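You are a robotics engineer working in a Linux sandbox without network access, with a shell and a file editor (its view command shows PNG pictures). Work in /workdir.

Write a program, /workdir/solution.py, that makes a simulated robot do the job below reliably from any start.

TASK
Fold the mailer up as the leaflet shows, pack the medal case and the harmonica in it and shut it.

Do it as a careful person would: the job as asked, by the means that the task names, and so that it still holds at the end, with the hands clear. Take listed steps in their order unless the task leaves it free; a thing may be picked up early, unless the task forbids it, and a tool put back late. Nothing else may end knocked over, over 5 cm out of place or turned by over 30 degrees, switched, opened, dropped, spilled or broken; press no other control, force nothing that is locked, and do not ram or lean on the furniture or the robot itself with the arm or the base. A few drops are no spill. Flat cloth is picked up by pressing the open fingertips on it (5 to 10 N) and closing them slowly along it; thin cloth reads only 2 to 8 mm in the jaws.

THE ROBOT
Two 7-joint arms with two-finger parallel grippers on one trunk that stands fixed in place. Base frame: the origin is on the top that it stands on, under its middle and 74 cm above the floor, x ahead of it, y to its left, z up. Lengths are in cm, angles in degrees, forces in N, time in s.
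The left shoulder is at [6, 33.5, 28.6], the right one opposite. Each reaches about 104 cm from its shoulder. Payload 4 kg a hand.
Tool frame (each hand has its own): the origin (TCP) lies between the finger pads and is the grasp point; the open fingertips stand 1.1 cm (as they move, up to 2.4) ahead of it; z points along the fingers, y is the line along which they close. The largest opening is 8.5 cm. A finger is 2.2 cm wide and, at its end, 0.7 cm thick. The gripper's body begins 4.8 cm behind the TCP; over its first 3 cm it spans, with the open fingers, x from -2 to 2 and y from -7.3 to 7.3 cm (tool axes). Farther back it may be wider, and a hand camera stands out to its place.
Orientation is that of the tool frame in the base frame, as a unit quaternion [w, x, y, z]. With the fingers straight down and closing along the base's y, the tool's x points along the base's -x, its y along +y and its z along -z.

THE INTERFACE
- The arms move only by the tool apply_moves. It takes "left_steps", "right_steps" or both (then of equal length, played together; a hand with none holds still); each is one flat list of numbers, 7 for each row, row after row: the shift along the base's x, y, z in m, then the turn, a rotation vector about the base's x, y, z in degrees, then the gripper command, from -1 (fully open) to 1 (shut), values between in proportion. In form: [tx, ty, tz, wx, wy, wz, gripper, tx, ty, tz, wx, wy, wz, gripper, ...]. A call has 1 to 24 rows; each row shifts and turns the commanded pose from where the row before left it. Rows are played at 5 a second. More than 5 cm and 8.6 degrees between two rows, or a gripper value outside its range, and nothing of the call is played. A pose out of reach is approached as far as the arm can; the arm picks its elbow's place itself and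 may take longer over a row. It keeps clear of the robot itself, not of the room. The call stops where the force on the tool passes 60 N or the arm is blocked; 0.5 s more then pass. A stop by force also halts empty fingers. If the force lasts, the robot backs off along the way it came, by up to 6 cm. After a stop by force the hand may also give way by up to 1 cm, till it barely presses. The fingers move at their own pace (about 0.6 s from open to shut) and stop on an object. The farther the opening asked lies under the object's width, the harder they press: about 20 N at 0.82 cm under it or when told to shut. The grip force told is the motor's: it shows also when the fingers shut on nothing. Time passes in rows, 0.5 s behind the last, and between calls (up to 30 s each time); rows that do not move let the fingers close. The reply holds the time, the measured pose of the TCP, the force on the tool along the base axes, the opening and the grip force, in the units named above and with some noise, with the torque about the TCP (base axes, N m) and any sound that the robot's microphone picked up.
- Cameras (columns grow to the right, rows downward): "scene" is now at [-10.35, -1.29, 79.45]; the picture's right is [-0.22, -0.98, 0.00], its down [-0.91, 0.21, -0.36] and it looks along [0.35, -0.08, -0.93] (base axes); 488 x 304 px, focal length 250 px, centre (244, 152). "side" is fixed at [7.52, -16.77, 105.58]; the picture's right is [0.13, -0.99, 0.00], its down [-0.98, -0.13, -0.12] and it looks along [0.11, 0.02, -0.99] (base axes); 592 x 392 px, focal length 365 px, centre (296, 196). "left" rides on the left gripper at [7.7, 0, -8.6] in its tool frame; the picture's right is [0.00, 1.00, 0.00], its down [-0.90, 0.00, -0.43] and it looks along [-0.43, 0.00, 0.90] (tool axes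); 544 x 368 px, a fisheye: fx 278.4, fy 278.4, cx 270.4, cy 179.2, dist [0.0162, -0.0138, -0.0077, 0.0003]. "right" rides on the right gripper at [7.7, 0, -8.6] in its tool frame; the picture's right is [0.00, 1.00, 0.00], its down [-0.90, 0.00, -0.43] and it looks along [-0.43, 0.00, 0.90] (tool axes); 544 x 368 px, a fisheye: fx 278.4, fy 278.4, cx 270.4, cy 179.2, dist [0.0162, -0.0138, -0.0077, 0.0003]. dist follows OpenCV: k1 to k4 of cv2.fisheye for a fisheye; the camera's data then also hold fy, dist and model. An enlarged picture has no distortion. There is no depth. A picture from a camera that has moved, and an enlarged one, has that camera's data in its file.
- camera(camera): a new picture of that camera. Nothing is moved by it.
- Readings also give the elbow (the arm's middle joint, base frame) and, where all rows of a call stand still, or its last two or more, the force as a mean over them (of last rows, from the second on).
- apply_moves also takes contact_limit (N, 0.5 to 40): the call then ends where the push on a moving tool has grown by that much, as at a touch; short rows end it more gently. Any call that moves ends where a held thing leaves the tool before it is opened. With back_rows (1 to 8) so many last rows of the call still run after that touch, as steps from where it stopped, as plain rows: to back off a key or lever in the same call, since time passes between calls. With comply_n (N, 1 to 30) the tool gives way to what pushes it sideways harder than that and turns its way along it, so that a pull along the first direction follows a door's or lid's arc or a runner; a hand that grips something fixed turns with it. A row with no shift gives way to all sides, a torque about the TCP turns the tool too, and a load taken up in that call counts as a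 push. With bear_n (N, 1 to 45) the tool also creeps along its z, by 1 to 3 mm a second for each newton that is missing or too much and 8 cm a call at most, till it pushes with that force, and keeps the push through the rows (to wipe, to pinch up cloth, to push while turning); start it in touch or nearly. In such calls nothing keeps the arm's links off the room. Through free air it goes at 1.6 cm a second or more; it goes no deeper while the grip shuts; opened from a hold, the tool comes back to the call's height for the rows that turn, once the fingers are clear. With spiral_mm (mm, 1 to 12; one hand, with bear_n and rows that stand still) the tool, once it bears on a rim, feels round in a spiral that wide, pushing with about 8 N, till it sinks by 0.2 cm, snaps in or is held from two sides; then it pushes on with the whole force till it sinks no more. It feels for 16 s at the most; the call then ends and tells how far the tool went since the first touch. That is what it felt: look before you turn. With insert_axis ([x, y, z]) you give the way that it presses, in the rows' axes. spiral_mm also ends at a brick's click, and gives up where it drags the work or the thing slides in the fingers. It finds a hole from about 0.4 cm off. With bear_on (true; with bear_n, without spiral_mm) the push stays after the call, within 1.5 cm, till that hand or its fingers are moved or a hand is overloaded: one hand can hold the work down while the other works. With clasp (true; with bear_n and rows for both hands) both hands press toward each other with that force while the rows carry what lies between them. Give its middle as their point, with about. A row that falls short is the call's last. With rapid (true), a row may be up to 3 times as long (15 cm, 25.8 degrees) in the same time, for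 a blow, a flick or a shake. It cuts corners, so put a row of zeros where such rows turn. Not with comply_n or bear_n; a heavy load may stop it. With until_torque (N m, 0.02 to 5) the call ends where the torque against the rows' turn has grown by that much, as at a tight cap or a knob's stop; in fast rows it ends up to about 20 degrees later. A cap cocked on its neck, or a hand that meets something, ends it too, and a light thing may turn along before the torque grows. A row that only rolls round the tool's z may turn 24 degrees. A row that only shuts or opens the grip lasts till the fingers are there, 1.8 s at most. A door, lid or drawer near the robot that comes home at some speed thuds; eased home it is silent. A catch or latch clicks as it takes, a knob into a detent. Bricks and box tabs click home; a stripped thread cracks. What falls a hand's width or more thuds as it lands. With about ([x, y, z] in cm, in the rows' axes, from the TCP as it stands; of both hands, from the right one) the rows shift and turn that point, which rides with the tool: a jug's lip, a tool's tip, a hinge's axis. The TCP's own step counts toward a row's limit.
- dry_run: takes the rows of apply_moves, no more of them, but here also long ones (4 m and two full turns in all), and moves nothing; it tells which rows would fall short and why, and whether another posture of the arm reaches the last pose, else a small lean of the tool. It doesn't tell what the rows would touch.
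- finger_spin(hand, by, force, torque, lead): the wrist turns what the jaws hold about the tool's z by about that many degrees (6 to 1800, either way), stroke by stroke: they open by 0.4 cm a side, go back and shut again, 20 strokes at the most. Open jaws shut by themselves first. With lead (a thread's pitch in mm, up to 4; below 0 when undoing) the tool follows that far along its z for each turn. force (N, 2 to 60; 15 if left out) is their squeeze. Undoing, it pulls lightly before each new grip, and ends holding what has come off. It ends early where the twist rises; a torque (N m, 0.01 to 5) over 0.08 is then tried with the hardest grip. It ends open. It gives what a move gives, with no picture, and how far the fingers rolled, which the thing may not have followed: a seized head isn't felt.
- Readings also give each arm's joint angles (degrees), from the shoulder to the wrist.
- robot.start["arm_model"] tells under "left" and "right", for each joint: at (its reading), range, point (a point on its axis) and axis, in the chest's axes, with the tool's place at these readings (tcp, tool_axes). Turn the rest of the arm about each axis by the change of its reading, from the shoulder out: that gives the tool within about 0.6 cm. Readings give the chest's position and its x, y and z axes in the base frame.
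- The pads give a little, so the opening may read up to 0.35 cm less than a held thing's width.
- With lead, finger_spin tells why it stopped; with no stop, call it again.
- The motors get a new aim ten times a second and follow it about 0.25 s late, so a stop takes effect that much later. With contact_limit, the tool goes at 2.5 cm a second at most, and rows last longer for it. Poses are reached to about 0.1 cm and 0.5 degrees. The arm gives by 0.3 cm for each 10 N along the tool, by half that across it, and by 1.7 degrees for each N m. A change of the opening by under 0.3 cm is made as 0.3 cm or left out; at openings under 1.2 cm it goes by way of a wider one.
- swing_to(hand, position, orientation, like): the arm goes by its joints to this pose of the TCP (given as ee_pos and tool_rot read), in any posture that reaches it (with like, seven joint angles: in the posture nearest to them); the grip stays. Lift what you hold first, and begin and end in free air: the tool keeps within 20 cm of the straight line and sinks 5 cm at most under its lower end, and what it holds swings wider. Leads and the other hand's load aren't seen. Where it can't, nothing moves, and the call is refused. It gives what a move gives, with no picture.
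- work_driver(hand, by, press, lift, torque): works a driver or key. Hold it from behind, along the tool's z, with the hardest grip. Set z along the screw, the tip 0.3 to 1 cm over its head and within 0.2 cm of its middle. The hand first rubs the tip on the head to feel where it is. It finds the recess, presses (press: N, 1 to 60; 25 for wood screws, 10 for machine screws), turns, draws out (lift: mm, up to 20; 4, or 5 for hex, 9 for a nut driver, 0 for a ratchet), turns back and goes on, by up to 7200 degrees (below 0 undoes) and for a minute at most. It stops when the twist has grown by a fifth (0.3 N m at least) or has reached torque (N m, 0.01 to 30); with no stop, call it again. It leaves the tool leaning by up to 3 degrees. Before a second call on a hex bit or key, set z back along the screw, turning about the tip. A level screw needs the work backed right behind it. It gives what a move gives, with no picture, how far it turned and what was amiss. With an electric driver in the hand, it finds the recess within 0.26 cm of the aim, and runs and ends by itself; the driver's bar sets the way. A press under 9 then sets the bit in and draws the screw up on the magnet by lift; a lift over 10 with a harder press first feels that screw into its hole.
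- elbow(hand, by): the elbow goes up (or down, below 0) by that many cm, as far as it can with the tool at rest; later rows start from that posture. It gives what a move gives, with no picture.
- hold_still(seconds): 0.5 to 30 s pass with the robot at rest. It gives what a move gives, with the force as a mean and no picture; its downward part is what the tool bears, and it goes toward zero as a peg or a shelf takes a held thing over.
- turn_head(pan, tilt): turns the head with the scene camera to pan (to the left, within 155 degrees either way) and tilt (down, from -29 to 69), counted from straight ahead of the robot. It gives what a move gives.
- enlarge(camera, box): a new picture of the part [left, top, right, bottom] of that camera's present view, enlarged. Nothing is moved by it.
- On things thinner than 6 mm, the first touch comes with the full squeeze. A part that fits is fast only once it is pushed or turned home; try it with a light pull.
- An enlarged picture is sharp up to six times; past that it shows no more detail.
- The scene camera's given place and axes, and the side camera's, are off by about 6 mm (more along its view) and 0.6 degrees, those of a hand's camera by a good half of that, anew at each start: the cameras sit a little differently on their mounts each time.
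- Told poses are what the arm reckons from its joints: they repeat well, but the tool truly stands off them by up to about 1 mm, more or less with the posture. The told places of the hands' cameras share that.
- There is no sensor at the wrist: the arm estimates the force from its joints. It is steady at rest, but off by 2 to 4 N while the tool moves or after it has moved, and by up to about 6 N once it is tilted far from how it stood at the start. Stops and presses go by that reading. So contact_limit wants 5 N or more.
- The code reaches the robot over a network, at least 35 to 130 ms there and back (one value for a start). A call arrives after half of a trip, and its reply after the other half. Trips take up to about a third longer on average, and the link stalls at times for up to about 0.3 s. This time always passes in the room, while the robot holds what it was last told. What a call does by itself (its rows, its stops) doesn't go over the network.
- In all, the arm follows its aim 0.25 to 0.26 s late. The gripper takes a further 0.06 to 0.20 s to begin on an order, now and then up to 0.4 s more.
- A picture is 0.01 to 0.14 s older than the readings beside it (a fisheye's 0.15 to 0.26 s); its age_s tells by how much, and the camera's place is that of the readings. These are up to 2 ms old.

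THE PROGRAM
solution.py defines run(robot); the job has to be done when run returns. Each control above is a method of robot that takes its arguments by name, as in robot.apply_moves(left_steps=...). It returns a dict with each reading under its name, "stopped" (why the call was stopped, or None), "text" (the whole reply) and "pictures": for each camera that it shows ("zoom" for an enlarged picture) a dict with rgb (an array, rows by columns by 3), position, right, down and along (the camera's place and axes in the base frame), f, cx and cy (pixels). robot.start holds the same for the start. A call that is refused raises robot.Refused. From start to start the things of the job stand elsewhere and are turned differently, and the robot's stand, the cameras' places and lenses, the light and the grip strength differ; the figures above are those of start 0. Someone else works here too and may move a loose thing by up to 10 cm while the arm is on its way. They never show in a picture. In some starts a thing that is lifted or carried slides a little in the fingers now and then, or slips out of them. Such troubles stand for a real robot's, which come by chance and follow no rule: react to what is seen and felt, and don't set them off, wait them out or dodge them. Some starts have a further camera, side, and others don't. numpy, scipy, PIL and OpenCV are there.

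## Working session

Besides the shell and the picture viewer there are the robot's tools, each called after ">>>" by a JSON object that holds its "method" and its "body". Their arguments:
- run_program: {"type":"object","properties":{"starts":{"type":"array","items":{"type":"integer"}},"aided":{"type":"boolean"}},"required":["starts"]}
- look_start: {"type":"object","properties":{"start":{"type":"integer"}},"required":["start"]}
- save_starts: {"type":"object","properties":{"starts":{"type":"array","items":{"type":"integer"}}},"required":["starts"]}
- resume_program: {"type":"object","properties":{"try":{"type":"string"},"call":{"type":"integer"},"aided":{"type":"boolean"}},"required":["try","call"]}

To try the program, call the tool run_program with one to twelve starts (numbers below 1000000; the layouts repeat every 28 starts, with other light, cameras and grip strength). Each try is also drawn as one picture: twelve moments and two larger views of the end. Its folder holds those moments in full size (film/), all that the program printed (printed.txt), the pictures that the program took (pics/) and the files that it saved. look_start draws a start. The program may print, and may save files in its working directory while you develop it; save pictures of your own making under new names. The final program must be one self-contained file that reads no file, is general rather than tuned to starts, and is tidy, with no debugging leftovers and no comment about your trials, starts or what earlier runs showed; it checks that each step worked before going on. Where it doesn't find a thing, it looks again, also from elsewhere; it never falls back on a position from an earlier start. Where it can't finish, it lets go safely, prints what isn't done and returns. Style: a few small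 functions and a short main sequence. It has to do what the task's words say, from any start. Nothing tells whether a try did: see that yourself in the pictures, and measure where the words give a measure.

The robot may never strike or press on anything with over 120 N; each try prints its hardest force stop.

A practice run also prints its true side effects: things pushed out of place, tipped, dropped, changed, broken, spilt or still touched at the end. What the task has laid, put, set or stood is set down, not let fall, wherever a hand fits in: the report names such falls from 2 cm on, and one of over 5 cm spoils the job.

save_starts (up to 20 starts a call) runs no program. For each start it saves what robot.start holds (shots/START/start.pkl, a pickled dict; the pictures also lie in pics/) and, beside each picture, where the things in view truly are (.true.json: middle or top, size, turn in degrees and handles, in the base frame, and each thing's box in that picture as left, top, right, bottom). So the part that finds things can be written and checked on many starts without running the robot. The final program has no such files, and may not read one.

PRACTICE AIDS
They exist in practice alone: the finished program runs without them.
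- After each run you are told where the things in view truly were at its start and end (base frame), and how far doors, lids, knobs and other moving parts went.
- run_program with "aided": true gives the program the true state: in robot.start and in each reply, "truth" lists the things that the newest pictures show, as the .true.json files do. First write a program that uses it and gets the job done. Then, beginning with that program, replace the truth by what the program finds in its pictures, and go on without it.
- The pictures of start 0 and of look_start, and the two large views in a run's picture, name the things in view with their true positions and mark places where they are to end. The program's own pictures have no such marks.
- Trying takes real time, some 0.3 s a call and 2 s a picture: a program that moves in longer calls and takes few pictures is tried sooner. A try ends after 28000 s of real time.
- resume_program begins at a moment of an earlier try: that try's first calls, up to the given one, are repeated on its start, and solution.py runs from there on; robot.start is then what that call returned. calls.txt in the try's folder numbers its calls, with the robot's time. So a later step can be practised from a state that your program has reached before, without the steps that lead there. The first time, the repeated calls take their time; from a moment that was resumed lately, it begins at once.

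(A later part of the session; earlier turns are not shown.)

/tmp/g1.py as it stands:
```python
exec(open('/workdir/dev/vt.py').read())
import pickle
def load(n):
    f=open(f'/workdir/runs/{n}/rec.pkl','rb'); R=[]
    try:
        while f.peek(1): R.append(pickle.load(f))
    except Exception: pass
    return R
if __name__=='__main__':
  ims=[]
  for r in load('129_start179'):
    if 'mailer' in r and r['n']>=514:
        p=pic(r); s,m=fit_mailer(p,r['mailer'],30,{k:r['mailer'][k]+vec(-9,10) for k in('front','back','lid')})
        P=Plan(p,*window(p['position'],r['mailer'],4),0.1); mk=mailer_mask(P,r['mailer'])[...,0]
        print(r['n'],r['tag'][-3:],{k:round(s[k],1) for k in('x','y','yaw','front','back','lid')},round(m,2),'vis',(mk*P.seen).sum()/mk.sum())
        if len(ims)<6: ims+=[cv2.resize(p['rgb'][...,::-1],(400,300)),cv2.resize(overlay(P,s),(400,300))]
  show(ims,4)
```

>>> {"method": "run_program", "body": {"starts": [1020,1021,1022,1023,1024,1025,1026,1027,1028,1029,1030,1031]}}

```text
start 1020: the program ran to its end; ended at 1249 s after 490 calls; force stops 0; side effects: none; picture: runs/133_start1020/film.png
truly, at the start (base frame, cm): mailer middle [18.6, -1.0, 0.2], turned 65.0 degrees; medal case middle [23.7, -39.5, 1.0], turned -126.0 degrees; mailer inside top [18.3, -0.8, 0.3], turned 65.0 degrees; harmonica middle [8.6, 21.0, 1.0], turned 173.0 degrees; mailer right front ear middle [31.3, 5.8, 0.2], turned to -0.0 degrees (shut 90.0, open 0.0); mailer left front ear middle [21.6, -15.1, 0.2], turned to -0.0 degrees (shut 90.0, open 0.0); mailer front wall middle [26.6, -4.7, 0.2], turned to 0.0 degrees (shut 90.0, open 0.0); mailer right inner wall middle [26.8, 16.6, 0.2], turned to -0.0 degrees (shut 90.0, open 0.0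)
truly, at the end (base frame, cm): mailer middle [21.8, 0.0, 0.2], turned -90.0 degrees; medal case middle [22.0, 0.6, 1.3], turned 1.0 degrees; mailer inside top [22.2, 0.0, 0.3], turned -90.0 degrees; harmonica middle [19.6, -0.2, 3.2], turned -89.0 degrees; fan vane middle [-1.5, -76.3, 3.0], turned 90.0 degrees; fan vane middle [-8.5, -76.3, 3.0], turned 90.0 degrees; fan vane middle [-1.5, -88.7, 3.0], turned -90.0 degrees; vane holder middle [-8.5, -82.5, 1.3], turned 90.0 degrees; fan vane middle [-8.5, -88.7, 3.0], turned -90.0 degrees; fan vane middle [-15.5, -76.3, 3.0], turned 90.0 degrees; fan vane middle [-15.5, -88.7, 3.0], turned -90.0 degrees
truly, parts that move: mailer right front ear turns from 90 (shut) to 0 (open) degrees: -0 at the start, -17 to 155.7 on the way, 89.5 at the end; mailer left front ear turns from 90 (shut) to 0 (open) degrees: -0 at the start, -17 to 164.1 on the way, 89.5 at the end; mailer front wall turns from 90 (shut) to 0 (open) degrees: 0 at the start, 0 to 144.1 on the way, 89.4 at the end; mailer right inner wall turns from 90 (shut) to 0 (open) degrees: -0 at the start, -0 to 109.2 on the way, 91.8 at the end; mailer left inner wall turns from 90 (shut) to 0 (open) degrees: -0 at the start, -0 to 109.8 on the way, 97.5 at the end; mailer left wall top turns from 90 (shut) to 0 (open) degrees: -0 at the start, -2.4 to 98.2 on the way, 81.8 at the end; mailer left outer wall turns from 90 (shut) to 0 (open) degrees: 0 at the start, -0.2 to 90.6 on the way, 89.6 at the end; mailer left back ear turns from 90 (shut) to 0 (open) degrees: 0 at the start, -23.5 to 166.6 on the way, 89.5 at the end

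start 1021: the program ran to its end; ended at 607 s after 222 calls; force stops 0; side effects: kb box left inner is still touched; picture: runs/133_start1021/film.png
truly, at the start (base frame, cm): mailer middle [3.0, -16.8, 0.2], turned -81.0 degrees; medal case middle [16.2, 8.4, 1.0], turned 24.0 degrees; mailer inside top [3.4, -16.7, 0.3], turned -81.0 degrees; harmonica middle [17.8, -37.8, 1.0], turned -71.0 degrees; dock leaflet middle [46.9, -40.0, 13.3], turned 90.0 degrees; mailer leaflet middle [41.8, 13.1, 13.3], turned -96.0 degrees; desktop drive middle [69.0, -44.0, 8.4], turned 0.0 degrees; desktop drive middle [69.0, -51.0, 8.4], turned 180.0 degrees; mailer tuck flap middle [28.4, -12.9, 0.2], turned to -0.0 degrees (shut 90.0, open 0.0); wiping dock middle [66.0, -18.0, 3.1], turned 90.0 degrees; laptop drive middle [66.0, 6.0, 6.0], turned 0.0 degrees; laptop drive middle [66.0, 12.0, 6.0], turned 180.0 degrees; drive holder middle [69.0, -47.5, 1.5], turned 90.0 degrees; mailer lid middle [20.2, -14.2, 0.2], turned to -0.0 degrees (shut 90.0, open 0.0); mailer left lid wing middle [18.7, -3.8, 0.2], turned to 0.0 degrees (shut 90.0, open 0.0); mailer right lid wing middle [21.9, -24.6, 0.2], turned to 0.0 degrees (shut 90.0, open 0.0)
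truly, at the end (base frame, cm): mailer middle [11.1, -7.2, 0.2], turned -82.0 degrees; medal case middle [10.3, 60.0, 1.0], turned 1.0 degrees; mailer inside top [11.5, -7.2, 0.3], turned -82.0 degrees; harmonica middle [16.1, -49.7, 1.0], turned -120.0 degrees; mailer left inner wall middle [8.3, 12.0, 0.2], turned to 0.4 degrees (shut 90.0, open 0.0); mailer left wall top middle [8.8, 8.6, 0.2], turned to -0.4 degrees (shut 90.0, open 0.0); mailer left outer wall middle [9.3, 5.1, 0.2], turned to 0.0 degrees (shut 90.0, open 0.0); mailer left back ear middle [17.7, 5.4, 1.5], turned to 0.9 degrees (shut 90.0, open 0.0); mailer left front ear middle [0.8, 2.9, 0.2], turned to 0.2 degrees (shut 90.0, open 0.0); mailer left lid wing middle [25.7, 5.6, 5.3], turned to 1.1 degrees (shut 90.0, open 0.0); mailer back wall middle [19.5, -6.0, 1.5], turned to 26.1 degrees (shut 90.0, open 0.0); mailer front wall middle [2.4, -8.5, 0.2], turned to 0.1 degrees (shut 90.0, open 0.0); mailer lid middle [27.2, -4.9, 5.3], turned to -0.8 degrees (shut 90.0, open 0.0); mailer tuck flap middle [34.1, -3.8, 9.6], turned to 18.9 degrees (shut 90.0, open 0.0); mailer right outer wall middle [12.9, -19.6, 0.2], turned to 0.1 degrees (shut 90.0, open 0.0); mailer right back ear middle [21.0, -17.4, 1.5], turned to 1.0 degrees (shut 90.0, open 0.0)
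truly, parts that move: mailer tuck flap turns from 90 (shut) to 0 (open) degrees: -0 at the start, -0 to 44.3 on the way, 18.9 at the end; mailer lid turns from 90 (shut) to 0 (open) degrees: -0 at the start, -0.8 to 13.2 on the way, -0.8 at the end; mailer left lid wing turns from 90 (shut) to 0 (open) degrees: 0 at the start, 0 to 1.3 on the way, 1.1 at the end; mailer right lid wing turns from 90 (shut) to 0 (open) degrees: 0 at the start, 0 to 1.2 on the way, 1.1 at the end; mailer right inner wall turns from 90 (shut) to 0 (open) degrees: 0 at the start, 0 to 0.1 on the way, 0 at the end; mailer right wall top turns from 90 (shut) to 0 (open) degrees: 0 at the start, 0 to 0 on the way, -0 at the end; mailer left back ear turns from 90 (shut) to 0 (open) degrees: 0 at the start, 0 to 1.2 on the way, 0.9 at the end; mailer left inner wall turns from 90 (shut) to 0 (open) degrees: 0 at the start, 0 to 1.4 on the way, 0.4 at the end
The mailer is not packed and shut: the way of the right hand is blocked.

start 1022: the program ran to its end; ended at 1641 s after 614 calls; force stops 0; side effects: none; picture: runs/133_start1022/film.png
truly, at the start (base frame, cm): mailer middle [2.1, -15.8, 0.2], turned -85.0 degrees; medal case middle [16.5, 14.1, 1.0], turned -167.0 degrees; mailer inside top [2.5, -15.8, 0.3], turned -85.0 degrees; harmonica middle [19.5, -53.4, 1.0], turned 141.0 degrees; dock leaflet middle [46.9, -40.0, 13.3], turned 90.0 degrees; mailer leaflet middle [44.0, 6.0, 13.3], turned -82.0 degrees; laptop drive middle [66.0, 6.0, 6.0], turned 0.0 degrees; laptop drive middle [66.0, 12.0, 6.0], turned 180.0 degrees; wiping dock middle [66.0, -18.0, 3.1], turned 90.0 degrees; memory stick middle [75.0, 4.5, 4.6], turned 180.0 degrees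; memory stick middle [75.0, 9.0, 4.6], turned 0.0 degrees; desktop drive middle [69.0, -51.0, 8.4], turned 180.0 degrees; stick holder middle [69.0, 11.0, 1.5], turned 90.0 degrees; desktop drive middle [69.0, -44.0, 8.4], turned 0.0 degrees; memory stick middle [75.0, 13.5, 4.6], turned 0.0 degrees; mailer right lid wing middle [20.4, -24.7, 0.2], turned to 0.0 degrees (shut 90.0, open 0.0)
truly, at the end (base frame, cm): mailer middle [21.8, 0.0, 0.2], turned -90.0 degrees; medal case middle [22.0, -0.1, 1.3], turned 180.0 degrees; mailer inside top [22.2, 0.0, 0.3], turned -90.0 degrees; harmonica middle [20.2, -0.1, 3.2], turned -91.0 degrees; fan vane middle [26.5, 63.7, 3.0], turned 90.0 degrees; fan vane middle [33.5, 63.7, 3.0], turned 90.0 degrees; fan vane middle [26.5, 51.3, 3.0], turned -90.0 degrees; vane holder middle [33.5, 57.5, 1.3], turned -90.0 degrees; fan vane middle [33.5, 51.3, 3.0], turned -90.0 degrees; pyramid base middle [31.0, 85.0, 1.1], turned -90.0 degrees; fan vane middle [40.5, 63.7, 3.0], turned 90.0 degrees; fan vane middle [40.5, 51.3, 3.0], turned -90.0 degrees
truly, parts that move: mailer right lid wing turns from 90 (shut) to 0 (open) degrees: 0 at the start, 0 to 172 on the way, 103 at the end; mailer right inner wall turns from 90 (shut) to 0 (open) degrees: 0 at the start, 0 to 110.6 on the way, 89.9 at the end; mailer right wall top turns from 90 (shut) to 0 (open) degrees: 0 at the start, -2.4 to 97 on the way, 89.5 at the end; mailer right back ear turns from 90 (shut) to 0 (open) degrees: 0 at the start, -25.1 to 157.4 on the way, 89.5 at the end; mailer right outer wall turns from 90 (shut) to 0 (open) degrees: -0 at the start, -0.1 to 90.6 on the way, 89.6 at the end; mailer lid turns from 90 (shut) to 0 (open) degrees: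 -0 at the start, -3.7 to 91.5 on the way, 91.5 at the end; mailer tuck flap turns from 90 (shut) to 0 (open) degrees: -0 at the start, -0 to 112 on the way, 88.1 at the end; mailer back wall turns from 90 (shut) to 0 (open) degrees: -0 at the start, -0.1 to 146.8 on the way, 90.9 at the end

start 1023: the program ran to its end; ended at 1275 s after 492 calls; force stops 0; side effects: none; picture: runs/133_start1023/film.png
truly, at the start (base frame, cm): mailer middle [15.7, -3.5, 0.2], turned 103.0 degrees; medal case middle [23.2, -35.7, 1.0], turned -132.0 degrees; mailer inside top [15.3, -3.6, 0.3], turned 103.0 degrees; harmonica middle [17.1, 21.4, 1.0], turned 11.0 degrees; mailer left front ear middle [26.8, -12.8, 0.2], turned to -0.0 degrees (shut 90.0, open 0.0); mailer left inner wall middle [20.1, -22.5, 0.2], turned to 0.0 degrees (shut 90.0, open 0.0); mailer left wall top middle [19.3, -19.1, 0.2], turned to 0.0 degrees (shut 90.0, open 0.0); mailer left outer wall middle [18.6, -15.7, 0.2], turned to -0.0 degrees (shut 90.0, open 0.0); mailer front wall middle [24.3, -1.6, 0.2], turned to 0.0 degrees (shut 90.0, open 0.0)
truly, at the end (base frame, cm): mailer middle [21.7, 0.0, 0.2], turned -91.0 degrees; medal case middle [21.7, -0.1, 1.3], turned -1.0 degrees; mailer inside top [22.1, 0.0, 0.3], turned -91.0 degrees; harmonica middle [19.5, -0.2, 3.2], turned 90.0 degrees; fan vane middle [-6.5, -76.3, 3.0], turned 90.0 degrees; fan vane middle [-13.5, -76.3, 3.0], turned 90.0 degrees; fan vane middle [-6.5, -88.7, 3.0], turned -90.0 degrees; vane holder middle [-13.5, -82.5, 1.3], turned 90.0 degrees; fan vane middle [-13.5, -88.7, 3.0], turned -90.0 degrees; fan vane middle [-20.5, -76.3, 3.0], turned 90.0 degrees
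truly, parts that move: mailer left front ear turns from 90 (shut) to 0 (open) degrees: -0 at the start, -17.3 to 166.3 on the way, 89.5 at the end; mailer left inner wall turns from 90 (shut) to 0 (open) degrees: 0 at the start, 0 to 108.9 on the way, 97.4 at the end; mailer left wall top turns from 90 (shut) to 0 (open) degrees: 0 at the start, -1.8 to 97.9 on the way, 81.8 at the end; mailer left outer wall turns from 90 (shut) to 0 (open) degrees: -0 at the start, -0.1 to 90.6 on the way, 89.6 at the end; mailer front wall turns from 90 (shut) to 0 (open) degrees: 0 at the start, 0 to 144.2 on the way, 89.4 at the end; mailer left back ear turns from 90 (shut) to 0 (open) degrees: 0 at the start, -22.6 to 165.9 on the way, 89.5 at the end; mailer left lid wing turns from 90 (shut) to 0 (open) degrees: 0 at the start, -5.8 to 172 on the way, 103.3 at the end; mailer back wall turns from 90 (shut) to 0 (open) degrees: -0 at the start, -0.2 to 145.9 on the way, 90.9 at the end

start 1024: the program ran to its end; ended at 1296 s after 501 calls; force stops 0; side effects: none; picture: runs/133_start1024/film.png
truly, at the start (base frame, cm): mailer middle [21.9, 20.8, 0.2], turned 65.0 degrees; medal case middle [10.3, -7.2, 1.0], turned 75.0 degrees; mailer inside top [21.5, 21.0, 0.3], turned 65.0 degrees; harmonica middle [18.3, 50.1, 1.0], turned -7.0 degrees; mailer left front ear middle [24.8, 6.7, 0.2], turned to -0.0 degrees (shut 90.0, open 0.0); mailer front wall middle [29.8, 17.1, 0.2], turned to 0.0 degrees (shut 90.0, open 0.0); mailer left outer wall middle [16.5, 9.5, 0.2], turned to -0.0 degrees (shut 90.0, open 0.0); mailer left wall top middle [15.0, 6.4, 0.2], turned to 0.0 degrees (shut 90.0, open 0.0); mailer left inner wall middle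 [13.6, 3.3, 0.2], turned to 0.0 degrees (shut 90.0, open 0.0); mailer right front ear middle [34.6, 27.5, 0.2], turned to -0.0 degrees (shut 90.0, open 0.0); mailer left back ear middle [9.1, 14.1, 0.2], turned to 0.0 degrees (shut 90.0, open 0.0); mailer right outer wall middle [27.2, 32.1, 0.2], turned to -0.0 degrees (shut 90.0, open 0.0); mailer back wall middle [13.9, 24.6, 0.2], turned to -0.0 degrees (shut 90.0, open 0.0); mailer right wall top middle [28.7, 35.3, 0.2], turned to 0.0 degrees (shut 90.0, open 0.0); mailer right inner wall middle [30.1, 38.4, 0.2], turned to 0.0 degrees (shut 90.0, open 0.0)
truly, at the end (base frame, cm): mailer middle [21.8, 0.1, 0.2], turned -90.0 degrees; medal case middle [22.1, 0.5, 1.3], turned 0.0 degrees; mailer inside top [22.2, 0.1, 0.3], turned -90.0 degrees; harmonica middle [20.1, 0.4, 3.2], turned -93.0 degrees; fan vane middle [-1.5, -58.7, 3.0], turned -90.0 degrees; fan vane middle [-8.5, -58.7, 3.0], turned -90.0 degrees; pyramid base middle [-6.0, -80.0, 1.1], turned 90.0 degrees; fan vane middle [-1.5, -46.3, 3.0], turned 90.0 degrees; vane holder middle [-8.5, -52.5, 1.3], turned 90.0 degrees; fan vane middle [-15.5, -58.7, 3.0], turned -90.0 degrees; fan vane middle [-8.5, -46.3, 3.0], turned 90.0 degrees; fan vane middle [-15.5, -46.3, 3.0], turned 90.0 degrees
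truly, parts that move: mailer left front ear turns from 90 (shut) to 0 (open) degrees: -0 at the start, -14.3 to 164.6 on the way, 89.5 at the end; mailer front wall turns from 90 (shut) to 0 (open) degrees: 0 at the start, 0 to 143.2 on the way, 89.4 at the end; mailer left outer wall turns from 90 (shut) to 0 (open) degrees: -0 at the start, -0.2 to 90.6 on the way, 89.6 at the end; mailer left wall top turns from 90 (shut) to 0 (open) degrees: 0 at the start, -2.7 to 97.6 on the way, 81.2 at the end; mailer left inner wall turns from 90 (shut) to 0 (open) degrees: 0 at the start, -0.1 to 111.1 on the way, 98.1 at the end; mailer right front ear turns from 90 (shut) to 0 (open) degrees: -0 at the start, -14.3 to 155.8 on the way, 89.5 at the end; mailer left back ear turns from 90 (shut) to 0 (open) degrees: 0 at the start, -24.1 to 165.4 on the way, 89.5 at the end; mailer right outer wall turns from 90 (shut) to 0 (open) degrees: -0 at the start, -0.1 to 90.5 on the way, 89.6 at the end

start 1025: the program ran to its end; ended at 116 s after 35 calls; force stops 0; side effects: none; picture: runs/133_start1025/film.png
truly, at the start (base frame, cm): mailer middle [22.7, 4.8, 0.2], turned 115.0 degrees; medal case middle [7.5, -23.4, 1.0], turned 16.0 degrees; mailer inside top [22.3, 4.6, 0.3], turned 115.0 degrees; harmonica middle [24.6, 41.1, 1.0], turned -83.0 degrees; mailer left front ear middle [35.4, -2.0, 0.2], turned to -0.0 degrees (shut 90.0, open 0.0); mailer left outer wall middle [28.0, -6.6, 0.2], turned to -0.0 degrees (shut 90.0, open 0.0); mailer front wall middle [30.7, 8.5, 0.2], turned to 0.0 degrees (shut 90.0, open 0.0); mailer left wall top middle [29.4, -9.7, 0.2], turned to 0.0 degrees (shut 90.0, open 0.0); mailer left inner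 wall middle [30.9, -12.8, 0.2], turned to 0.0 degrees (shut 90.0, open 0.0); mailer left back ear middle [19.7, -9.3, 0.2], turned to 0.0 degrees (shut 90.0, open 0.0); mailer back wall middle [14.7, 1.0, 0.2], turned to -0.0 degrees (shut 90.0, open 0.0); mailer right front ear middle [25.7, 18.8, 0.2], turned to -0.0 degrees (shut 90.0, open 0.0); mailer right outer wall middle [17.4, 16.1, 0.2], turned to -0.0 degrees (shut 90.0, open 0.0); mailer left lid wing middle [11.3, -12.2, 0.2], turned to 0.0 degrees (shut 90.0, open 0.0); mailer right wall top middle [16.0, 19.3, 0.2], turned to 0.0 degrees (shut 90.0, open 0.0)
truly, at the end (base frame, cm): mailer middle [22.7, 4.8, 0.2], turned 115.0 degrees; medal case middle [1.3, -30.7, 1.0], turned 18.0 degrees; mailer inside top [22.3, 4.6, 0.3], turned 115.0 degrees; harmonica middle [24.6, 41.1, 1.0], turned -83.0 degrees; fan vane middle [-1.5, -66.3, 3.0], turned 90.0 degrees; fan vane middle [-1.5, -78.7, 3.0], turned -90.0 degrees; fan vane middle [-8.5, -66.3, 3.0], turned 90.0 degrees; fan vane middle [-8.5, -78.7, 3.0], turned -90.0 degrees; vane holder middle [-8.5, -72.5, 1.3], turned 90.0 degrees; fan vane middle [-15.5, -66.3, 3.0], turned 90.0 degrees; fan vane middle [-15.5, -78.7, 3.0], turned -90.0 degrees
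truly, parts that move: mailer left front ear turns from 90 (shut) to 0 (open) degrees: -0 at the start, -0 to -0 on the way, -0 at the end; mailer left outer wall turns from 90 (shut) to 0 (open) degrees: -0 at the start, -0 to -0 on the way, -0 at the end; mailer front wall turns from 90 (shut) to 0 (open) degrees: 0 at the start, 0 to 0 on the way, 0 at the end; mailer left wall top turns from 90 (shut) to 0 (open) degrees: 0 at the start, 0 to 0 on the way, 0 at the end; mailer left inner wall turns from 90 (shut) to 0 (open) degrees: 0 at the start, 0 to 0 on the way, 0 at the end; mailer left back ear turns from 90 (shut) to 0 (open) degrees: 0 at the start, 0 to 0 on the way, 0 at the end; mailer back wall turns from 90 (shut) to 0 (open) degrees: -0 at the start, -0 to -0 on the way, -0 at the end; mailer right front ear turns from 90 (shut) to 0 (open) degrees: -0 at the start, -0 to -0 on the way, -0 at the end
The mailer is not packed and shut: there is no way to put the medal case aside.

start 1026: the program ran to its end; ended at 1247 s after 471 calls; force stops 0; side effects: none; picture: runs/133_start1026/film.png
truly, at the start (base frame, cm): mailer middle [22.6, 25.7, 0.2], turned 109.0 degrees; medal case middle [16.4, -7.2, 1.0], turned 168.0 degrees; mailer inside top [22.2, 25.6, 0.3], turned 109.0 degrees; harmonica middle [15.7, 59.1, 1.0], turned 148.0 degrees; mailer left front ear middle [34.6, 17.7, 0.2], turned to -0.0 degrees (shut 90.0, open 0.0); mailer left inner wall middle [29.0, 7.4, 0.2], turned to 0.0 degrees (shut 90.0, open 0.0); mailer left wall top middle [27.8, 10.6, 0.2], turned to 0.0 degrees (shut 90.0, open 0.0); mailer left outer wall middle [26.7, 13.9, 0.2], turned to -0.0 degrees (shut 90.0, open 0.0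); mailer front wall middle [30.9, 28.6, 0.2], turned to 0.0 degrees (shut 90.0, open 0.0); mailer left back ear middle [18.2, 12.0, 0.2], turned to 0.0 degrees (shut 90.0, open 0.0)
truly, at the end (base frame, cm): mailer middle [21.7, 0.0, 0.2], turned -90.0 degrees; medal case middle [22.2, 0.6, 1.3], turned 179.0 degrees; mailer inside top [22.1, 0.0, 0.3], turned -90.0 degrees; harmonica middle [19.2, 0.5, 3.2], turned -91.0 degrees; fan vane middle [-1.5, -58.7, 3.0], turned -90.0 degrees; fan vane middle [-8.5, -58.7, 3.0], turned -90.0 degrees; pyramid base middle [-6.0, -80.0, 1.1], turned 90.0 degrees; fan vane middle [-1.5, -46.3, 3.0], turned 90.0 degrees; vane holder middle [-8.5, -52.5, 1.3], turned 90.0 degrees; fan vane middle [-15.5, -58.7, 3.0], turned -90.0 degrees; fan vane middle [-8.5, -46.3, 3.0], turned 90.0 degrees; fan vane middle [-15.5, -46.3, 3.0], turned 90.0 degrees
truly, parts that move: mailer left front ear turns from 90 (shut) to 0 (open) degrees: -0 at the start, -20.9 to 161.9 on the way, 89.5 at the end; mailer left inner wall turns from 90 (shut) to 0 (open) degrees: 0 at the start, 0 to 110 on the way, 98.1 at the end; mailer left wall top turns from 90 (shut) to 0 (open) degrees: 0 at the start, -2.4 to 97.6 on the way, 81.2 at the end; mailer left outer wall turns from 90 (shut) to 0 (open) degrees: -0 at the start, -0.1 to 90.5 on the way, 89.6 at the end; mailer front wall turns from 90 (shut) to 0 (open) degrees: 0 at the start, 0 to 145.6 on the way, 89.4 at the end; mailer left back ear turns from 90 (shut) to 0 (open) degrees: 0 at the start, -24.1 to 164 on the way, 89.5 at the end; mailer right inner wall turns from 90 (shut) to 0 (open) degrees: 0 at the start, -0.1 to 108.9 on the way, 91.3 at the end; mailer right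 wall top turns from 90 (shut) to 0 (open) degrees: 0 at the start, -2.4 to 97.6 on the way, 88 at the end

start 1027: the program ran to its end; ended at 1274 s after 490 calls; force stops 0; side effects: none; picture: runs/133_start1027/film.png
truly, at the start (base frame, cm): mailer middle [20.2, -0.4, 0.2], turned 63.0 degrees; medal case middle [16.4, -39.7, 1.0], turned -122.0 degrees; mailer inside top [19.9, -0.3, 0.3], turned 63.0 degrees; harmonica middle [28.0, 41.8, 1.0], turned 156.0 degrees; mailer front wall middle [28.0, -4.4, 0.2], turned to 0.0 degrees (shut 90.0, open 0.0); mailer left front ear middle [22.7, -14.6, 0.2], turned to -0.0 degrees (shut 90.0, open 0.0); mailer right front ear middle [33.2, 5.8, 0.2], turned to -0.0 degrees (shut 90.0, open 0.0); mailer right inner wall middle [29.1, 16.8, 0.2], turned to 0.0 degrees (shut 90.0, open 0.0); mailer right wall top middle [27.5, 13.8, 0.2], turned to 0.0 degrees (shut 90.0, open 0.0); mailer right outer wall middle [25.9, 10.7, 0.2], turned to -0.0 degrees (shut 90.0, open 0.0); mailer left outer wall middle [14.5, -11.6, 0.2], turned to -0.0 degrees (shut 90.0, open 0.0); mailer left wall top middle [12.9, -14.7, 0.2], turned to 0.0 degrees (shut 90.0, open 0.0); mailer right back ear middle [17.8, 13.7, 0.2], turned to 0.0 degrees (shut 90.0, open 0.0); mailer left inner wall middle [11.4, -17.7, 0.2], turned to 0.0 degrees (shut 90.0, open 0.0); mailer back wall middle [12.4, 3.6, 0.2], turned to -0.0 degrees (shut 90.0, open 0.0)
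truly, at the end (base frame, cm): mailer middle [21.6, 0.1, 0.2], turned -91.0 degrees; medal case middle [21.7, -0.1, 1.3], turned 180.0 degrees; mailer inside top [22.0, 0.1, 0.3], turned -91.0 degrees; harmonica middle [19.5, 0.0, 3.2], turned -91.0 degrees; fan vane middle [-1.5, -66.3, 3.0], turned 90.0 degrees; fan vane middle [-1.5, -78.7, 3.0], turned -90.0 degrees; fan vane middle [-8.5, -66.3, 3.0], turned 90.0 degrees; vane holder middle [-8.5, -72.5, 1.3], turned 90.0 degrees; fan vane middle [-8.5, -78.7, 3.0], turned -90.0 degrees; fan vane middle [-15.5, -66.3, 3.0], turned 90.0 degrees; fan vane middle [-15.5, -78.7, 3.0], turned -90.0 degrees; pyramid base middle [-6.0, -100.0, 1.1], turned 90.0 degrees
truly, parts that move: mailer front wall turns from 90 (shut) to 0 (open) degrees: 0 at the start, 0 to 144.7 on the way, 89.4 at the end; mailer left front ear turns from 90 (shut) to 0 (open) degrees: -0 at the start, -18.6 to 163.9 on the way, 89.6 at the end; mailer right front ear turns from 90 (shut) to 0 (open) degrees: -0 at the start, -18.6 to 156.5 on the way, 89.5 at the end; mailer right inner wall turns from 90 (shut) to 0 (open) degrees: 0 at the start, 0 to 109.6 on the way, 90.3 at the end; mailer right wall top turns from 90 (shut) to 0 (open) degrees: 0 at the start, -2.1 to 97.7 on the way, 89.1 at the end; mailer right outer wall turns from 90 (shut) to 0 (open) degrees: -0 at the start, -0.1 to 90.6 on the way, 89.6 at the end; mailer left outer wall turns from 90 (shut) to 0 (open) degrees: -0 at the start, -0.1 to 90.6 on the way, 89.6 at the end; mailer left wall top turns from 90 (shut) to 0 (open) degrees: 0 at the start, -2 to 98.6 on the way, 81.4 at the end

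start 1028: the program ran to its end; ended at 1323 s after 527 calls; force stops 0; side effects: none; picture: runs/133_start1028/film.png
truly, at the start (base frame, cm): mailer middle [20.8, 5.3, 0.2], turned 119.0 degrees; medal case middle [5.0, -18.7, 1.0], turned -76.0 degrees; mailer inside top [20.4, 5.1, 0.3], turned 119.0 degrees; harmonica middle [19.0, 31.7, 1.0], turned 33.0 degrees; mailer left front ear middle [33.9, -0.6, 0.2], turned to -0.0 degrees (shut 90.0, open 0.0); mailer left outer wall middle [26.8, -5.7, 0.2], turned to -0.0 degrees (shut 90.0, open 0.0); mailer left wall top middle [28.5, -8.7, 0.2], turned to 0.0 degrees (shut 90.0, open 0.0); mailer front wall middle [28.5, 9.5, 0.2], turned to 0.0 degrees (shut 90.0, open 0.0); mailer left inner wall middle [30.1, -11.7, 0.2], turned to 0.0 degrees (shut 90.0, open 0.0); mailer left back ear middle [18.7, -9.0, 0.2], turned to 0.0 degrees (shut 90.0, open 0.0); mailer back wall middle [13.1, 1.0, 0.2], turned to -0.0 degrees (shut 90.0, open 0.0); mailer right front ear middle [22.9, 19.5, 0.2], turned to -0.0 degrees (shut 90.0, open 0.0); mailer right outer wall middle [14.8, 16.2, 0.2], turned to -0.0 degrees (shut 90.0, open 0.0); mailer left lid wing middle [10.5, -12.3, 0.2], turned to 0.0 degrees (shut 90.0, open 0.0); mailer right wall top middle [13.1, 19.3, 0.2], turned to 0.0 degrees (shut 90.0, open 0.0); mailer right back ear middle [7.7, 11.2, 0.2], turned to 0.0 degrees (shut 90.0, open 0.0)
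truly, at the end (base frame, cm): mailer middle [21.9, 0.0, 0.2], turned -88.0 degrees; medal case middle [21.8, 0.0, 1.3], turned -178.0 degrees; mailer inside top [22.3, 0.0, 0.3], turned -88.0 degrees; harmonica middle [19.7, -0.3, 3.2], turned -88.0 degrees; fan vane middle [-1.5, -66.3, 3.0], turned 90.0 degrees; fan vane middle [-1.5, -78.7, 3.0], turned -90.0 degrees; fan vane middle [-8.5, -66.3, 3.0], turned 90.0 degrees; vane holder middle [-8.5, -72.5, 1.3], turned 90.0 degrees; fan vane middle [-8.5, -78.7, 3.0], turned -90.0 degrees; fan vane middle [-15.5, -66.3, 3.0], turned 90.0 degrees; pyramid base middle [-6.0, -100.0, 1.1], turned 90.0 degrees
truly, parts that move: mailer left front ear turns from 90 (shut) to 0 (open) degrees: -0 at the start, -17.1 to 166.2 on the way, 89.5 at the end; mailer left outer wall turns from 90 (shut) to 0 (open) degrees: -0 at the start, -0.1 to 90.6 on the way, 89.6 at the end; mailer left wall top turns from 90 (shut) to 0 (open) degrees: 0 at the start, -2.4 to 98.4 on the way, 81 at the end; mailer front wall turns from 90 (shut) to 0 (open) degrees: 0 at the start, 0 to 144.1 on the way, 89.4 at the end; mailer left inner wall turns from 90 (shut) to 0 (open) degrees: 0 at the start, 0 to 107.3 on the way, 98.2 at the end; mailer left back ear turns from 90 (shut) to 0 (open) degrees: 0 at the start, -23.6 to 165.7 on the way, 89.5 at the end; mailer back wall turns from 90 (shut) to 0 (open) degrees: -0 at the start, -0 to 146.3 on the way, 90.9 at the end; mailer right front ear turns from 90 (shut) to 0 (open) degrees: -0 at the start, -17.1 to 156.7 on the way, 89.5 at the end

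start 1029: the program ran to its end; ended at 1241 s after 478 calls; force stops 0; side effects: none; picture: runs/133_start1029/film.png
truly, at the start (base frame, cm): mailer middle [18.4, 16.4, 0.2], turned 114.0 degrees; medal case middle [10.8, -14.5, 1.0], turned 7.0 degrees; mailer inside top [18.0, 16.2, 0.3], turned 114.0 degrees; harmonica middle [18.1, 51.4, 1.0], turned -85.0 degrees; mailer left front ear middle [31.0, 9.5, 0.2], turned to -0.0 degrees (shut 90.0, open 0.0); mailer left inner wall middle [26.4, -1.3, 0.2], turned to 0.0 degrees (shut 90.0, open 0.0); mailer left wall top middle [25.0, 1.8, 0.2], turned to 0.0 degrees (shut 90.0, open 0.0); mailer left outer wall middle [23.6, 5.0, 0.2], turned to -0.0 degrees (shut 90.0, open 0.0); mailer front wall middle [26.4, 20.0, 0.2], turned to 0.0 degrees (shut 90.0, open 0.0); mailer left back ear middle [15.2, 2.4, 0.2], turned to 0.0 degrees (shut 90.0, open 0.0); mailer back wall middle [10.4, 12.8, 0.2], turned to -0.0 degrees (shut 90.0, open 0.0); mailer right front ear middle [21.6, 30.5, 0.2], turned to -0.0 degrees (shut 90.0, open 0.0); mailer left lid wing middle [6.8, -0.4, 0.2], turned to 0.0 degrees (shut 90.0, open 0.0); mailer right outer wall middle [13.3, 27.8, 0.2], turned to -0.0 degrees (shut 90.0, open 0.0); mailer lid middle [2.5, 9.2, 0.2], turned to -0.0 degrees (shut 90.0, open 0.0); mailer right wall top middle [11.8, 31.0, 0.2], turned to 0.0 degrees (shut 90.0, open 0.0)
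truly, at the end (base frame, cm): mailer middle [21.7, -0.1, 0.2], turned -91.0 degrees; medal case middle [21.9, 1.1, 1.3], turned 179.0 degrees; mailer inside top [22.1, -0.1, 0.3], turned -91.0 degrees; harmonica middle [19.9, 0.1, 3.2], turned 89.0 degrees; fan vane middle [-1.5, -68.7, 3.0], turned -90.0 degrees; fan vane middle [-1.5, -56.3, 3.0], turned 90.0 degrees; fan vane middle [-8.5, -68.7, 3.0], turned -90.0 degrees; vane holder middle [-8.5, -62.5, 1.3], turned 90.0 degrees; fan vane middle [-8.5, -56.3, 3.0], turned 90.0 degrees; fan vane middle [-15.5, -68.7, 3.0], turned -90.0 degrees; pyramid base middle [-6.0, -90.0, 1.1], turned 90.0 degrees; fan vane middle [-15.5, -56.3, 3.0], turned 90.0 degrees
truly, parts that move: mailer left front ear turns from 90 (shut) to 0 (open) degrees: -0 at the start, -21 to 164.3 on the way, 89.5 at the end; mailer left inner wall turns from 90 (shut) to 0 (open) degrees: 0 at the start, -0.1 to 105.1 on the way, 96.6 at the end; mailer left wall top turns from 90 (shut) to 0 (open) degrees: 0 at the start, -2.1 to 98.1 on the way, 82.7 at the end; mailer left outer wall turns from 90 (shut) to 0 (open) degrees: -0 at the start, -0.1 to 90.4 on the way, 89.6 at the end; mailer front wall turns from 90 (shut) to 0 (open) degrees: 0 at the start, 0 to 145.6 on the way, 89.4 at the end; mailer left back ear turns from 90 (shut) to 0 (open) degrees: 0 at the start, -24.4 to 168 on the way, 89.5 at the end; mailer back wall turns from 90 (shut) to 0 (open) degrees: -0 at the start, -0 to 146.5 on the way, 90.9 at the end; mailer right front ear turns from 90 (shut) to 0 (open) degrees: -0 at the start, -21 to 157.6 on the way, 89.5 at the end

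start 1030: the program ran to its end; ended at 90 s after 26 calls; force stops 0; side effects: none; picture: runs/133_start1030/film.png
truly, at the start (base frame, cm): mailer middle [6.1, 17.5, 0.2], turned 92.0 degrees; medal case middle [13.5, -17.8, 1.0], turned -157.0 degrees; mailer inside top [5.7, 17.5, 0.3], turned 92.0 degrees; harmonica middle [-0.3, 53.5, 1.0], turned -5.0 degrees; mailer left front ear middle [15.1, 6.3, 0.2], turned to -0.0 degrees (shut 90.0, open 0.0); mailer front wall middle [14.9, 17.8, 0.2], turned to 0.0 degrees (shut 90.0, open 0.0); mailer right front ear middle [14.4, 29.2, 0.2], turned to -0.0 degrees (shut 90.0, open 0.0)
truly, at the end (base frame, cm): mailer middle [6.1, 17.5, 0.2], turned 92.0 degrees; medal case middle [13.5, -17.8, 1.0], turned -157.0 degrees; mailer inside top [5.7, 17.5, 0.3], turned 92.0 degrees; harmonica middle [-0.3, 53.5, 1.0], turned -5.0 degrees
truly, parts that move: mailer left front ear turns from 90 (shut) to 0 (open) degrees: -0 at the start, -0 to -0 on the way, -0 at the end; mailer front wall turns from 90 (shut) to 0 (open) degrees: 0 at the start, 0 to 0 on the way, 0 at the end; mailer right front ear turns from 90 (shut) to 0 (open) degrees: -0 at the start, -0 to -0 on the way, -0 at the end; mailer right inner wall turns from 90 (shut) to 0 (open) degrees: 0 at the start, 0 to 0 on the way, 0 at the end; mailer right wall top turns from 90 (shut) to 0 (open) degrees: 0 at the start, 0 to 0 on the way, 0 at the end
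The mailer is not packed and shut: the table ends too near the robot to bear the flat blank.

start 1031: the program ran to its end; ended at 1281 s after 504 calls; force stops 0; side effects: none; picture: runs/133_start1031/film.png
truly, at the start (base frame, cm): mailer middle [17.3, 16.9, 0.2], turned 68.0 degrees; medal case middle [25.4, -13.8, 1.0], turned -23.0 degrees; mailer inside top [17.0, 17.0, 0.3], turned 68.0 degrees; harmonica middle [16.0, 61.2, 1.0], turned 127.0 degrees; mailer front wall middle [25.5, 13.7, 0.2], turned to 0.0 degrees (shut 90.0, open 0.0); mailer left front ear middle [21.2, 3.0, 0.2], turned to -0.0 degrees (shut 90.0, open 0.0); mailer right front ear middle [29.6, 24.4, 0.2], turned to -0.0 degrees (shut 90.0, open 0.0); mailer left outer wall middle [12.7, 5.3, 0.2], turned to -0.0 degrees (shut 90.0, open 0.0); mailer left wall top middle [11.5, 2.0, 0.2], turned to 0.0 degrees (shut 90.0, open 0.0); mailer right outer wall middle [21.9, 28.5, 0.2], turned to -0.0 degrees (shut 90.0, open 0.0); mailer left inner wall middle [10.2, -1.2, 0.2], turned to 0.0 degrees (shut 90.0, open 0.0); mailer right wall top middle [23.2, 31.7, 0.2], turned to 0.0 degrees (shut 90.0, open 0.0); mailer back wall middle [9.1, 20.1, 0.2], turned to -0.0 degrees (shut 90.0, open 0.0); mailer right inner wall middle [24.5, 34.9, 0.2], turned to 0.0 degrees (shut 90.0, open 0.0); mailer left back ear middle [5.1, 9.4, 0.2], turned to 0.0 degrees (shut 90.0, open 0.0)
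truly, at the end (base frame, cm): mailer middle [21.7, -0.1, 0.2], turned -90.0 degrees; medal case middle [22.0, -0.2, 1.3], turned 1.0 degrees; mailer inside top [22.1, -0.1, 0.3], turned -90.0 degrees; harmonica middle [19.6, -0.1, 3.2], turned -89.0 degrees; fan vane middle [-1.5, -58.7, 3.0], turned -90.0 degrees; fan vane middle [-8.5, -58.7, 3.0], turned -90.0 degrees; pyramid base middle [-6.0, -80.0, 1.1], turned 90.0 degrees; fan vane middle [-1.5, -46.3, 3.0], turned 90.0 degrees; vane holder middle [-8.5, -52.5, 1.3], turned 90.0 degrees; fan vane middle [-15.5, -58.7, 3.0], turned -90.0 degrees; fan vane middle [-8.5, -46.3, 3.0], turned 90.0 degrees; fan vane middle [-15.5, -46.3, 3.0], turned 90.0 degrees
truly, parts that move: mailer front wall turns from 90 (shut) to 0 (open) degrees: 0 at the start, 0 to 144.5 on the way, 89.4 at the end; mailer left front ear turns from 90 (shut) to 0 (open) degrees: -0 at the start, -18 to 163.8 on the way, 89.5 at the end; mailer right front ear turns from 90 (shut) to 0 (open) degrees: -0 at the start, -18 to 154.9 on the way, 89.5 at the end; mailer left outer wall turns from 90 (shut) to 0 (open) degrees: -0 at the start, -0.1 to 90.5 on the way, 89.6 at the end; mailer left wall top turns from 90 (shut) to 0 (open) degrees: 0 at the start, -2.4 to 99.1 on the way, 81.5 at the end; mailer right outer wall turns from 90 (shut) to 0 (open) degrees: -0 at the start, -0.1 to 90.5 on the way, 89.6 at the end; mailer left inner wall turns from 90 (shut) to 0 (open) degrees: 0 at the start, 0 to 109 on the way, 97.8 at the end; mailer right wall top turns from 90 (shut) to 0 (open) degrees: 0 at the start, -2.6 to 97.8 on the way, 92.3 at the end
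```

```bash
cd /workdir; cmp solution.py dev/final_v2.py && echo same; for r in runs/133_*; do echo $r $(wc -l < $r/calls.txt) $(cat $r/printed.txt); done
```

```text
same
runs/133_start1020 490
runs/133_start1021 222 The mailer is not packed and shut: the way of the right hand is blocked.
runs/133_start1022 614
runs/133_start1023 492
runs/133_start1024 501
runs/133_start1025 35 The mailer is not packed and shut: there is no way to put the medal case aside.
runs/133_start1026 471
runs/133_start1027 490
runs/133_start1028 527
runs/133_start1029 478
runs/133_start1030 26 The mailer is not packed and shut: the table ends too near the robot to bear the flat blank.
runs/133_start1031 504
```

```bash
cd /workdir; sed -n '120,222p' runs/133_start1021/calls.txt | cut -c1-140 | awk '{printf "%s | ", $0} END{print ""}'; ls runs/133_start1021/pics | tail -40 | grep png | tr '\n' ' '; echo; cat runs/133_start1025/calls.txt | awk '{printf "%s | ", $0} END{print ""}'; cat /tmp/g7.py; cat /tmp/g8.py; cat dev/vt.py
```

```text
120 282.8 s apply_moves | 121 284.6 s apply_moves | 122 284.7 s enlarge | 123 291.8 s apply_moves | 124 292.6 s elbow | 125 297.0 s apply_moves | 126 302.4 s apply_moves | 127 304.6 s apply_moves | 128 304.7 s enlarge | 129 308.6 s apply_moves | 130 315.7 s apply_moves | 131 316.7 s apply_moves | 132 317.6 s elbow | 133 321.3 s apply_moves | 134 321.4 s enlarge | 135 330.3 s apply_moves | 136 331.2 s elbow | 137 335.8 s apply_moves | 138 337.6 s apply_moves | 139 337.6 s enlarge | 140 345.4 s apply_moves | 141 347.1 s elbow | 142 351.9 s apply_moves | 143 356.5 s apply_moves | 144 360.5 s apply_moves | 145 369.0 s hold_still | 146 373.0 s apply_moves | 147 376.5 s apply_moves | 148 377.4 s elbow | 149 382.4 s apply_moves | 150 383.3 s apply_moves | 151 390.1 s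 apply_moves | 152 390.9 s elbow | 153 395.7 s apply_moves | 154 395.8 s enlarge | 155 401.3 s enlarge | 156 411.9 s apply_moves | 157 412.8 s elbow | 158 418.4 s apply_moves | 159 420.7 s apply_moves | 160 423.6 s apply_moves | 161 424.5 s apply_moves | 162 426.1 s apply_moves | 163 431.2 s apply_moves | 164 432.1 s elbow | 165 437.2 s apply_moves | 166 437.3 s enlarge | 167 441.1 s enlarge | 168 450.0 s apply_moves | 169 450.9 s elbow | 170 455.0 s apply_moves | 171 457.3 s elbow | 172 461.5 s apply_moves | 173 463.2 s apply_moves | 174 465.4 s apply_moves | 175 466.2 s apply_moves | 176 467.0 s apply_moves | 177 471.7 s apply_moves | 178 472.6 s elbow | 179 476.1 s apply_moves | 180 476.9 s elbow | 181 480.9 s apply_moves | 182 480.9 s enlarge | 183 484.8 s enlarge | 184 493.7 s apply_moves | 185 494.6 s elbow | 186 498.8 s apply_moves | 187 500.5 s apply_moves | 188 500.6 s enlarge | 189 510.1 s apply_moves | 190 511.0 s elbow | 191 515.8 s apply_moves | 192 520.3 s apply_moves | 193 524.3 s apply_moves | 194 532.9 s hold_still | 195 536.8 s apply_moves | 196 539.9 s apply_moves | 197 540.8 s elbow | 198 545.7 s apply_moves | 199 546.7 s apply_moves | 200 551.5 s apply_moves | 201 552.3 s elbow | 202 557.7 s apply_moves | 203 557.8 s enlarge | 204 563.0 s enlarge | 205 566.4 s enlarge | 206 574.7 s apply_moves | 207 575.5 s elbow | 208 579.7 s apply_moves | 209 581.5 s apply_moves | 210 581.6 s enlarge | 211 589.0 s apply_moves | 212 589.8 s elbow | 213 592.5 s apply_moves | 214 593.4 s elbow | 215 595.6 s apply_moves | 216 596.5 s elbow | 217 598.8 s swing_to | 218 602.9 s apply_moves | 219 604.1 s apply_moves | 220 605.1 s apply_moves | 221 606.6 s apply_moves | 222 607.4 s apply_moves | 
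126_zoom.png 127_zoom.png 129_zoom.png 143_zoom.png 144_zoom.png 150_zoom.png 157_zoom.png 164_zoom.png 170_zoom.png 187_zoom.png 188_zoom.png 201_zoom.png 202_zoom.png 219_zoom.png 220_zoom.png 225_zoom.png 242_zoom.png 243_zoom.png 244_zoom.png 250_zoom.png 
1 1.8 s apply_moves | 2 15.4 s swing_to | 3 21.8 s swing_to | 4 22.9 s turn_head | 5 22.9 s camera | 6 28.4 s apply_moves | 7 29.4 s hold_still | 8 29.5 s camera | 9 34.9 s apply_moves | 10 36.0 s hold_still | 11 36.0 s camera | 12 41.7 s apply_moves | 13 42.7 s hold_still | 14 42.8 s camera | 15 48.2 s apply_moves | 16 49.3 s hold_still | 17 49.3 s camera | 18 49.4 s camera | 19 70.6 s enlarge | 20 77.2 s dry_run | 21 77.4 s dry_run | 22 82.3 s apply_moves | 23 83.5 s elbow | 24 86.5 s apply_moves | 25 87.6 s hold_still | 26 87.6 s camera | 27 89.5 s hold_still | 28 89.6 s camera | 29 94.7 s apply_moves | 30 95.5 s elbow | 31 99.1 s apply_moves | 32 104.2 s apply_moves | 33 109.6 s apply_moves | 34 110.7 s apply_moves | 35 116.1 s apply_moves | 
import sys,cv2,json,numpy as np
d=sys.argv[1]; ims=[]
for n in sys.argv[2:]:
    import glob
    f=glob.glob(f'{d}/pics/{n}_*.png')[0]; im=cv2.imread(f); j=json.load(open(f[:-3]+'json')); print(n,np.round(j['position'],1),np.round(j['along'],2))
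    s=min(400/im.shape[1],300/im.shape[0]); im=cv2.resize(im,None,fx=s,fy=s,interpolation=cv2.INTER_AREA); im=np.pad(im,((0,300-im.shape[0]),(0,400-im.shape[1]),(0,0))); cv2.putText(im,n,(3,18),0,.6,(0,200,255),2); ims.append(im)
ims+=[ims[0]*0]*(-len(ims)%4); cv2.imwrite('/workdir/v/a.png',np.vstack([np.hstack(ims[i:i+4]) for i in range(0,len(ims),4)]))
exec(open('/tmp/g1.py').read().split("if __name__")[0])
exec(open('/workdir/dev/steps.py').read())
rng=np.random.default_rng(int(sys.argv[1]))
S={k:v for k,v in stream('/workdir/runs/129_start186/state.pkl')}; d=S[386]
r=[r for r in load('129_start186') if r['n']==383][0]
class Sim(Arms):
    def __init__(s): super().__init__(FakeRobot(r['now'])); s.P={h:aside(h) for h in SIDE}; s.held=False; s.worst=[]
    def pose(s,h,shift=(0,0,0),gap=None): return s.P[h][0]+shift,*s.P[h][1:]
    def laden(s,h): return s.held
    def can_reach(s,h,p): return True
    def reach(s,h,p,height):
        s.now={**s.now,h+'_joint angles':[0]*6+[-SIDE[h]*roll(h,s.P[h])]}
        legs=s.best_route(h,p,height); ps=[q for l in legs for q in l]; ob=np.array(mailer_balls(d['mailer'])); tr=np.array(trunk_balls())
        s.worst.append((round(float(min(clearance(h,q,ob,s.held) for q in ps)),1),round(float(min(clearance(h,q,tr,s.held) for q in ps)),1),round(max(q[0][2] for q in ps)))); s.P[h]=p; return True
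    def go(s,h,*p,**k): s.P[h]=p[-1]; return True
e=Eye(None); e.mailer=d['mailer']; e.stands=d['stands']; e.bare=S['static']['bare']; e.map=Plan.__new__(Plan); e.map.__dict__=S['static']['map']; e.box=lambda: frame_of(e.mailer)
t0=time.time()
while time.time()-t0<75:
    a=Sim(); a.room=d['room']; e.arms=a; e.expect({}); item=list(SIZE)[rng.integers(2)]
    p=Frame(rng.uniform(12,29),rng.choice([-1,1])*rng.uniform(14,34),rng.uniform(0,180)); e.places={n:Frame(21,0,0) for n in SIZE}; e.places[item]=p
    if min(abs(p.at(u,v)[1]) for u in(-5,5) for v in(-2,2))<10: continue
    ob={h:a.obstacles(h) for h in SIDE}; g=grips(item,p,PACKING_GRIPS[item],ob); what='direct'
    try:
        if g: hand,way,lean=g[0]
        else: (hand,way,lean),spot=parking_plan(a,e,item,False,ob); what=f'park({spot.x:.0f},{spot.y:.0f})'
    except Trouble: print(item[:4],round(p.x),round(p.y),round(p.yaw),'NO PLAN'); continue
    a.reach(hand,grip_pose(item,way,lean,lift=4),9); a.P[hand]=grip_pose(item,way,lean,SQUEEZE,3); a.held=True
    if g: bring_over(a,e,item,hand,lean)
    else: a.reach(hand,grip_pose(item,spot,lean,SQUEEZE,3),4)
    cross=p.y*SIDE[hand]<0; bad=min(min(w[:2]) for w in a.worst)<.3
    print(item[:4],round(p.x),round(p.y),round(p.yaw),hand,what,'CROSS'*cross,a.worst if bad or cross else '','BAD'*bad,flush=True)
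import sys,time; sys.path.insert(0,'/workdir/dev')
from data import *
import cv2
for f in ('core','model','see','eye','items'): exec(open(f'/workdir/dev/{f}.py').read())
def tbox(r):
    m=r['T']['mailer']; return Frame(*m['centre'][:2],wrap(m['yaw']+90))
NAMES={'front wall':'front','back wall':'back','lid':'lid','tuck flap':'tuck'}
for s,o in(('left','left'),('right','right')):
    for a,b in(('front ear','front ear'),('back ear','back ear'),('outer wall','outer'),('wall top','top'),('inner wall','inner'),('lid wing','wing')): NAMES[s+' '+a]=o+' '+b
def tang(r): return {NAMES[n[7:]]:t['now'] for n,t in r['T'].items() if n.startswith('mailer ') and 'now' in t}
def show(ims,cols,scale=1):
    h=max(i.shape[0] for i in ims); w=max(i.shape[1] for i in ims)
    ims=[np.pad(i if i.ndim==3 else np.dstack([i]*3),((0,h-i.shape[0]),(0,w-i.shape[1]),(0,0))) for i in ims]; ims+=[ims[0]*0]*(-len(ims)%cols)
    im=np.vstack([np.hstack(ims[i:i+cols]) for i in range(0,len(ims),cols)])
    cv2.imwrite('/workdir/v/a.png',cv2.resize(im,None,fx=scale,fy=scale,interpolation=cv2.INTER_AREA))
def grey(e): return np.ascontiguousarray(np.dstack([((e+1)*127).astype(np.uint8)]*3))
def flip(im): return np.ascontiguousarray(im[::-1,::-1])
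def label(im,t): cv2.putText(im,t,(3,16),0,.55,(0,200,255),2); return im
class FakeRobot:
    def __init__(s,now): s.start=now
def rp(r): return {**pic(r),'robot':hiding(Arms(FakeRobot(r['now'])))}
def st(b,**k): return dict(x=b.x,y=b.y,yaw=b.yaw,size=1,**k)
def corrected(picture,seen,true):
    turn=spin(true.yaw-seen['yaw'])
    return {**picture,**{a:turn@picture[a] for a in('right','down','along')},'position':true.at(0,0)+turn@(picture['position']-frame_of(seen).at(0,0))/seen['size']}
def overlay(P,s):
    c=P.card(); im=grey(c[...,0]); im[...,1]=np.clip(im[...,1]-c[...,1]*120,0,255); m=mailer_mask(P,s); m=m[...,0]-m[...,1]; im[cv2.morphologyEx((m>.5).astype(np.uint8),cv2.MORPH_GRADIENT,np.ones((2,2)))>0]=(0,0,255); return flip(im)
```

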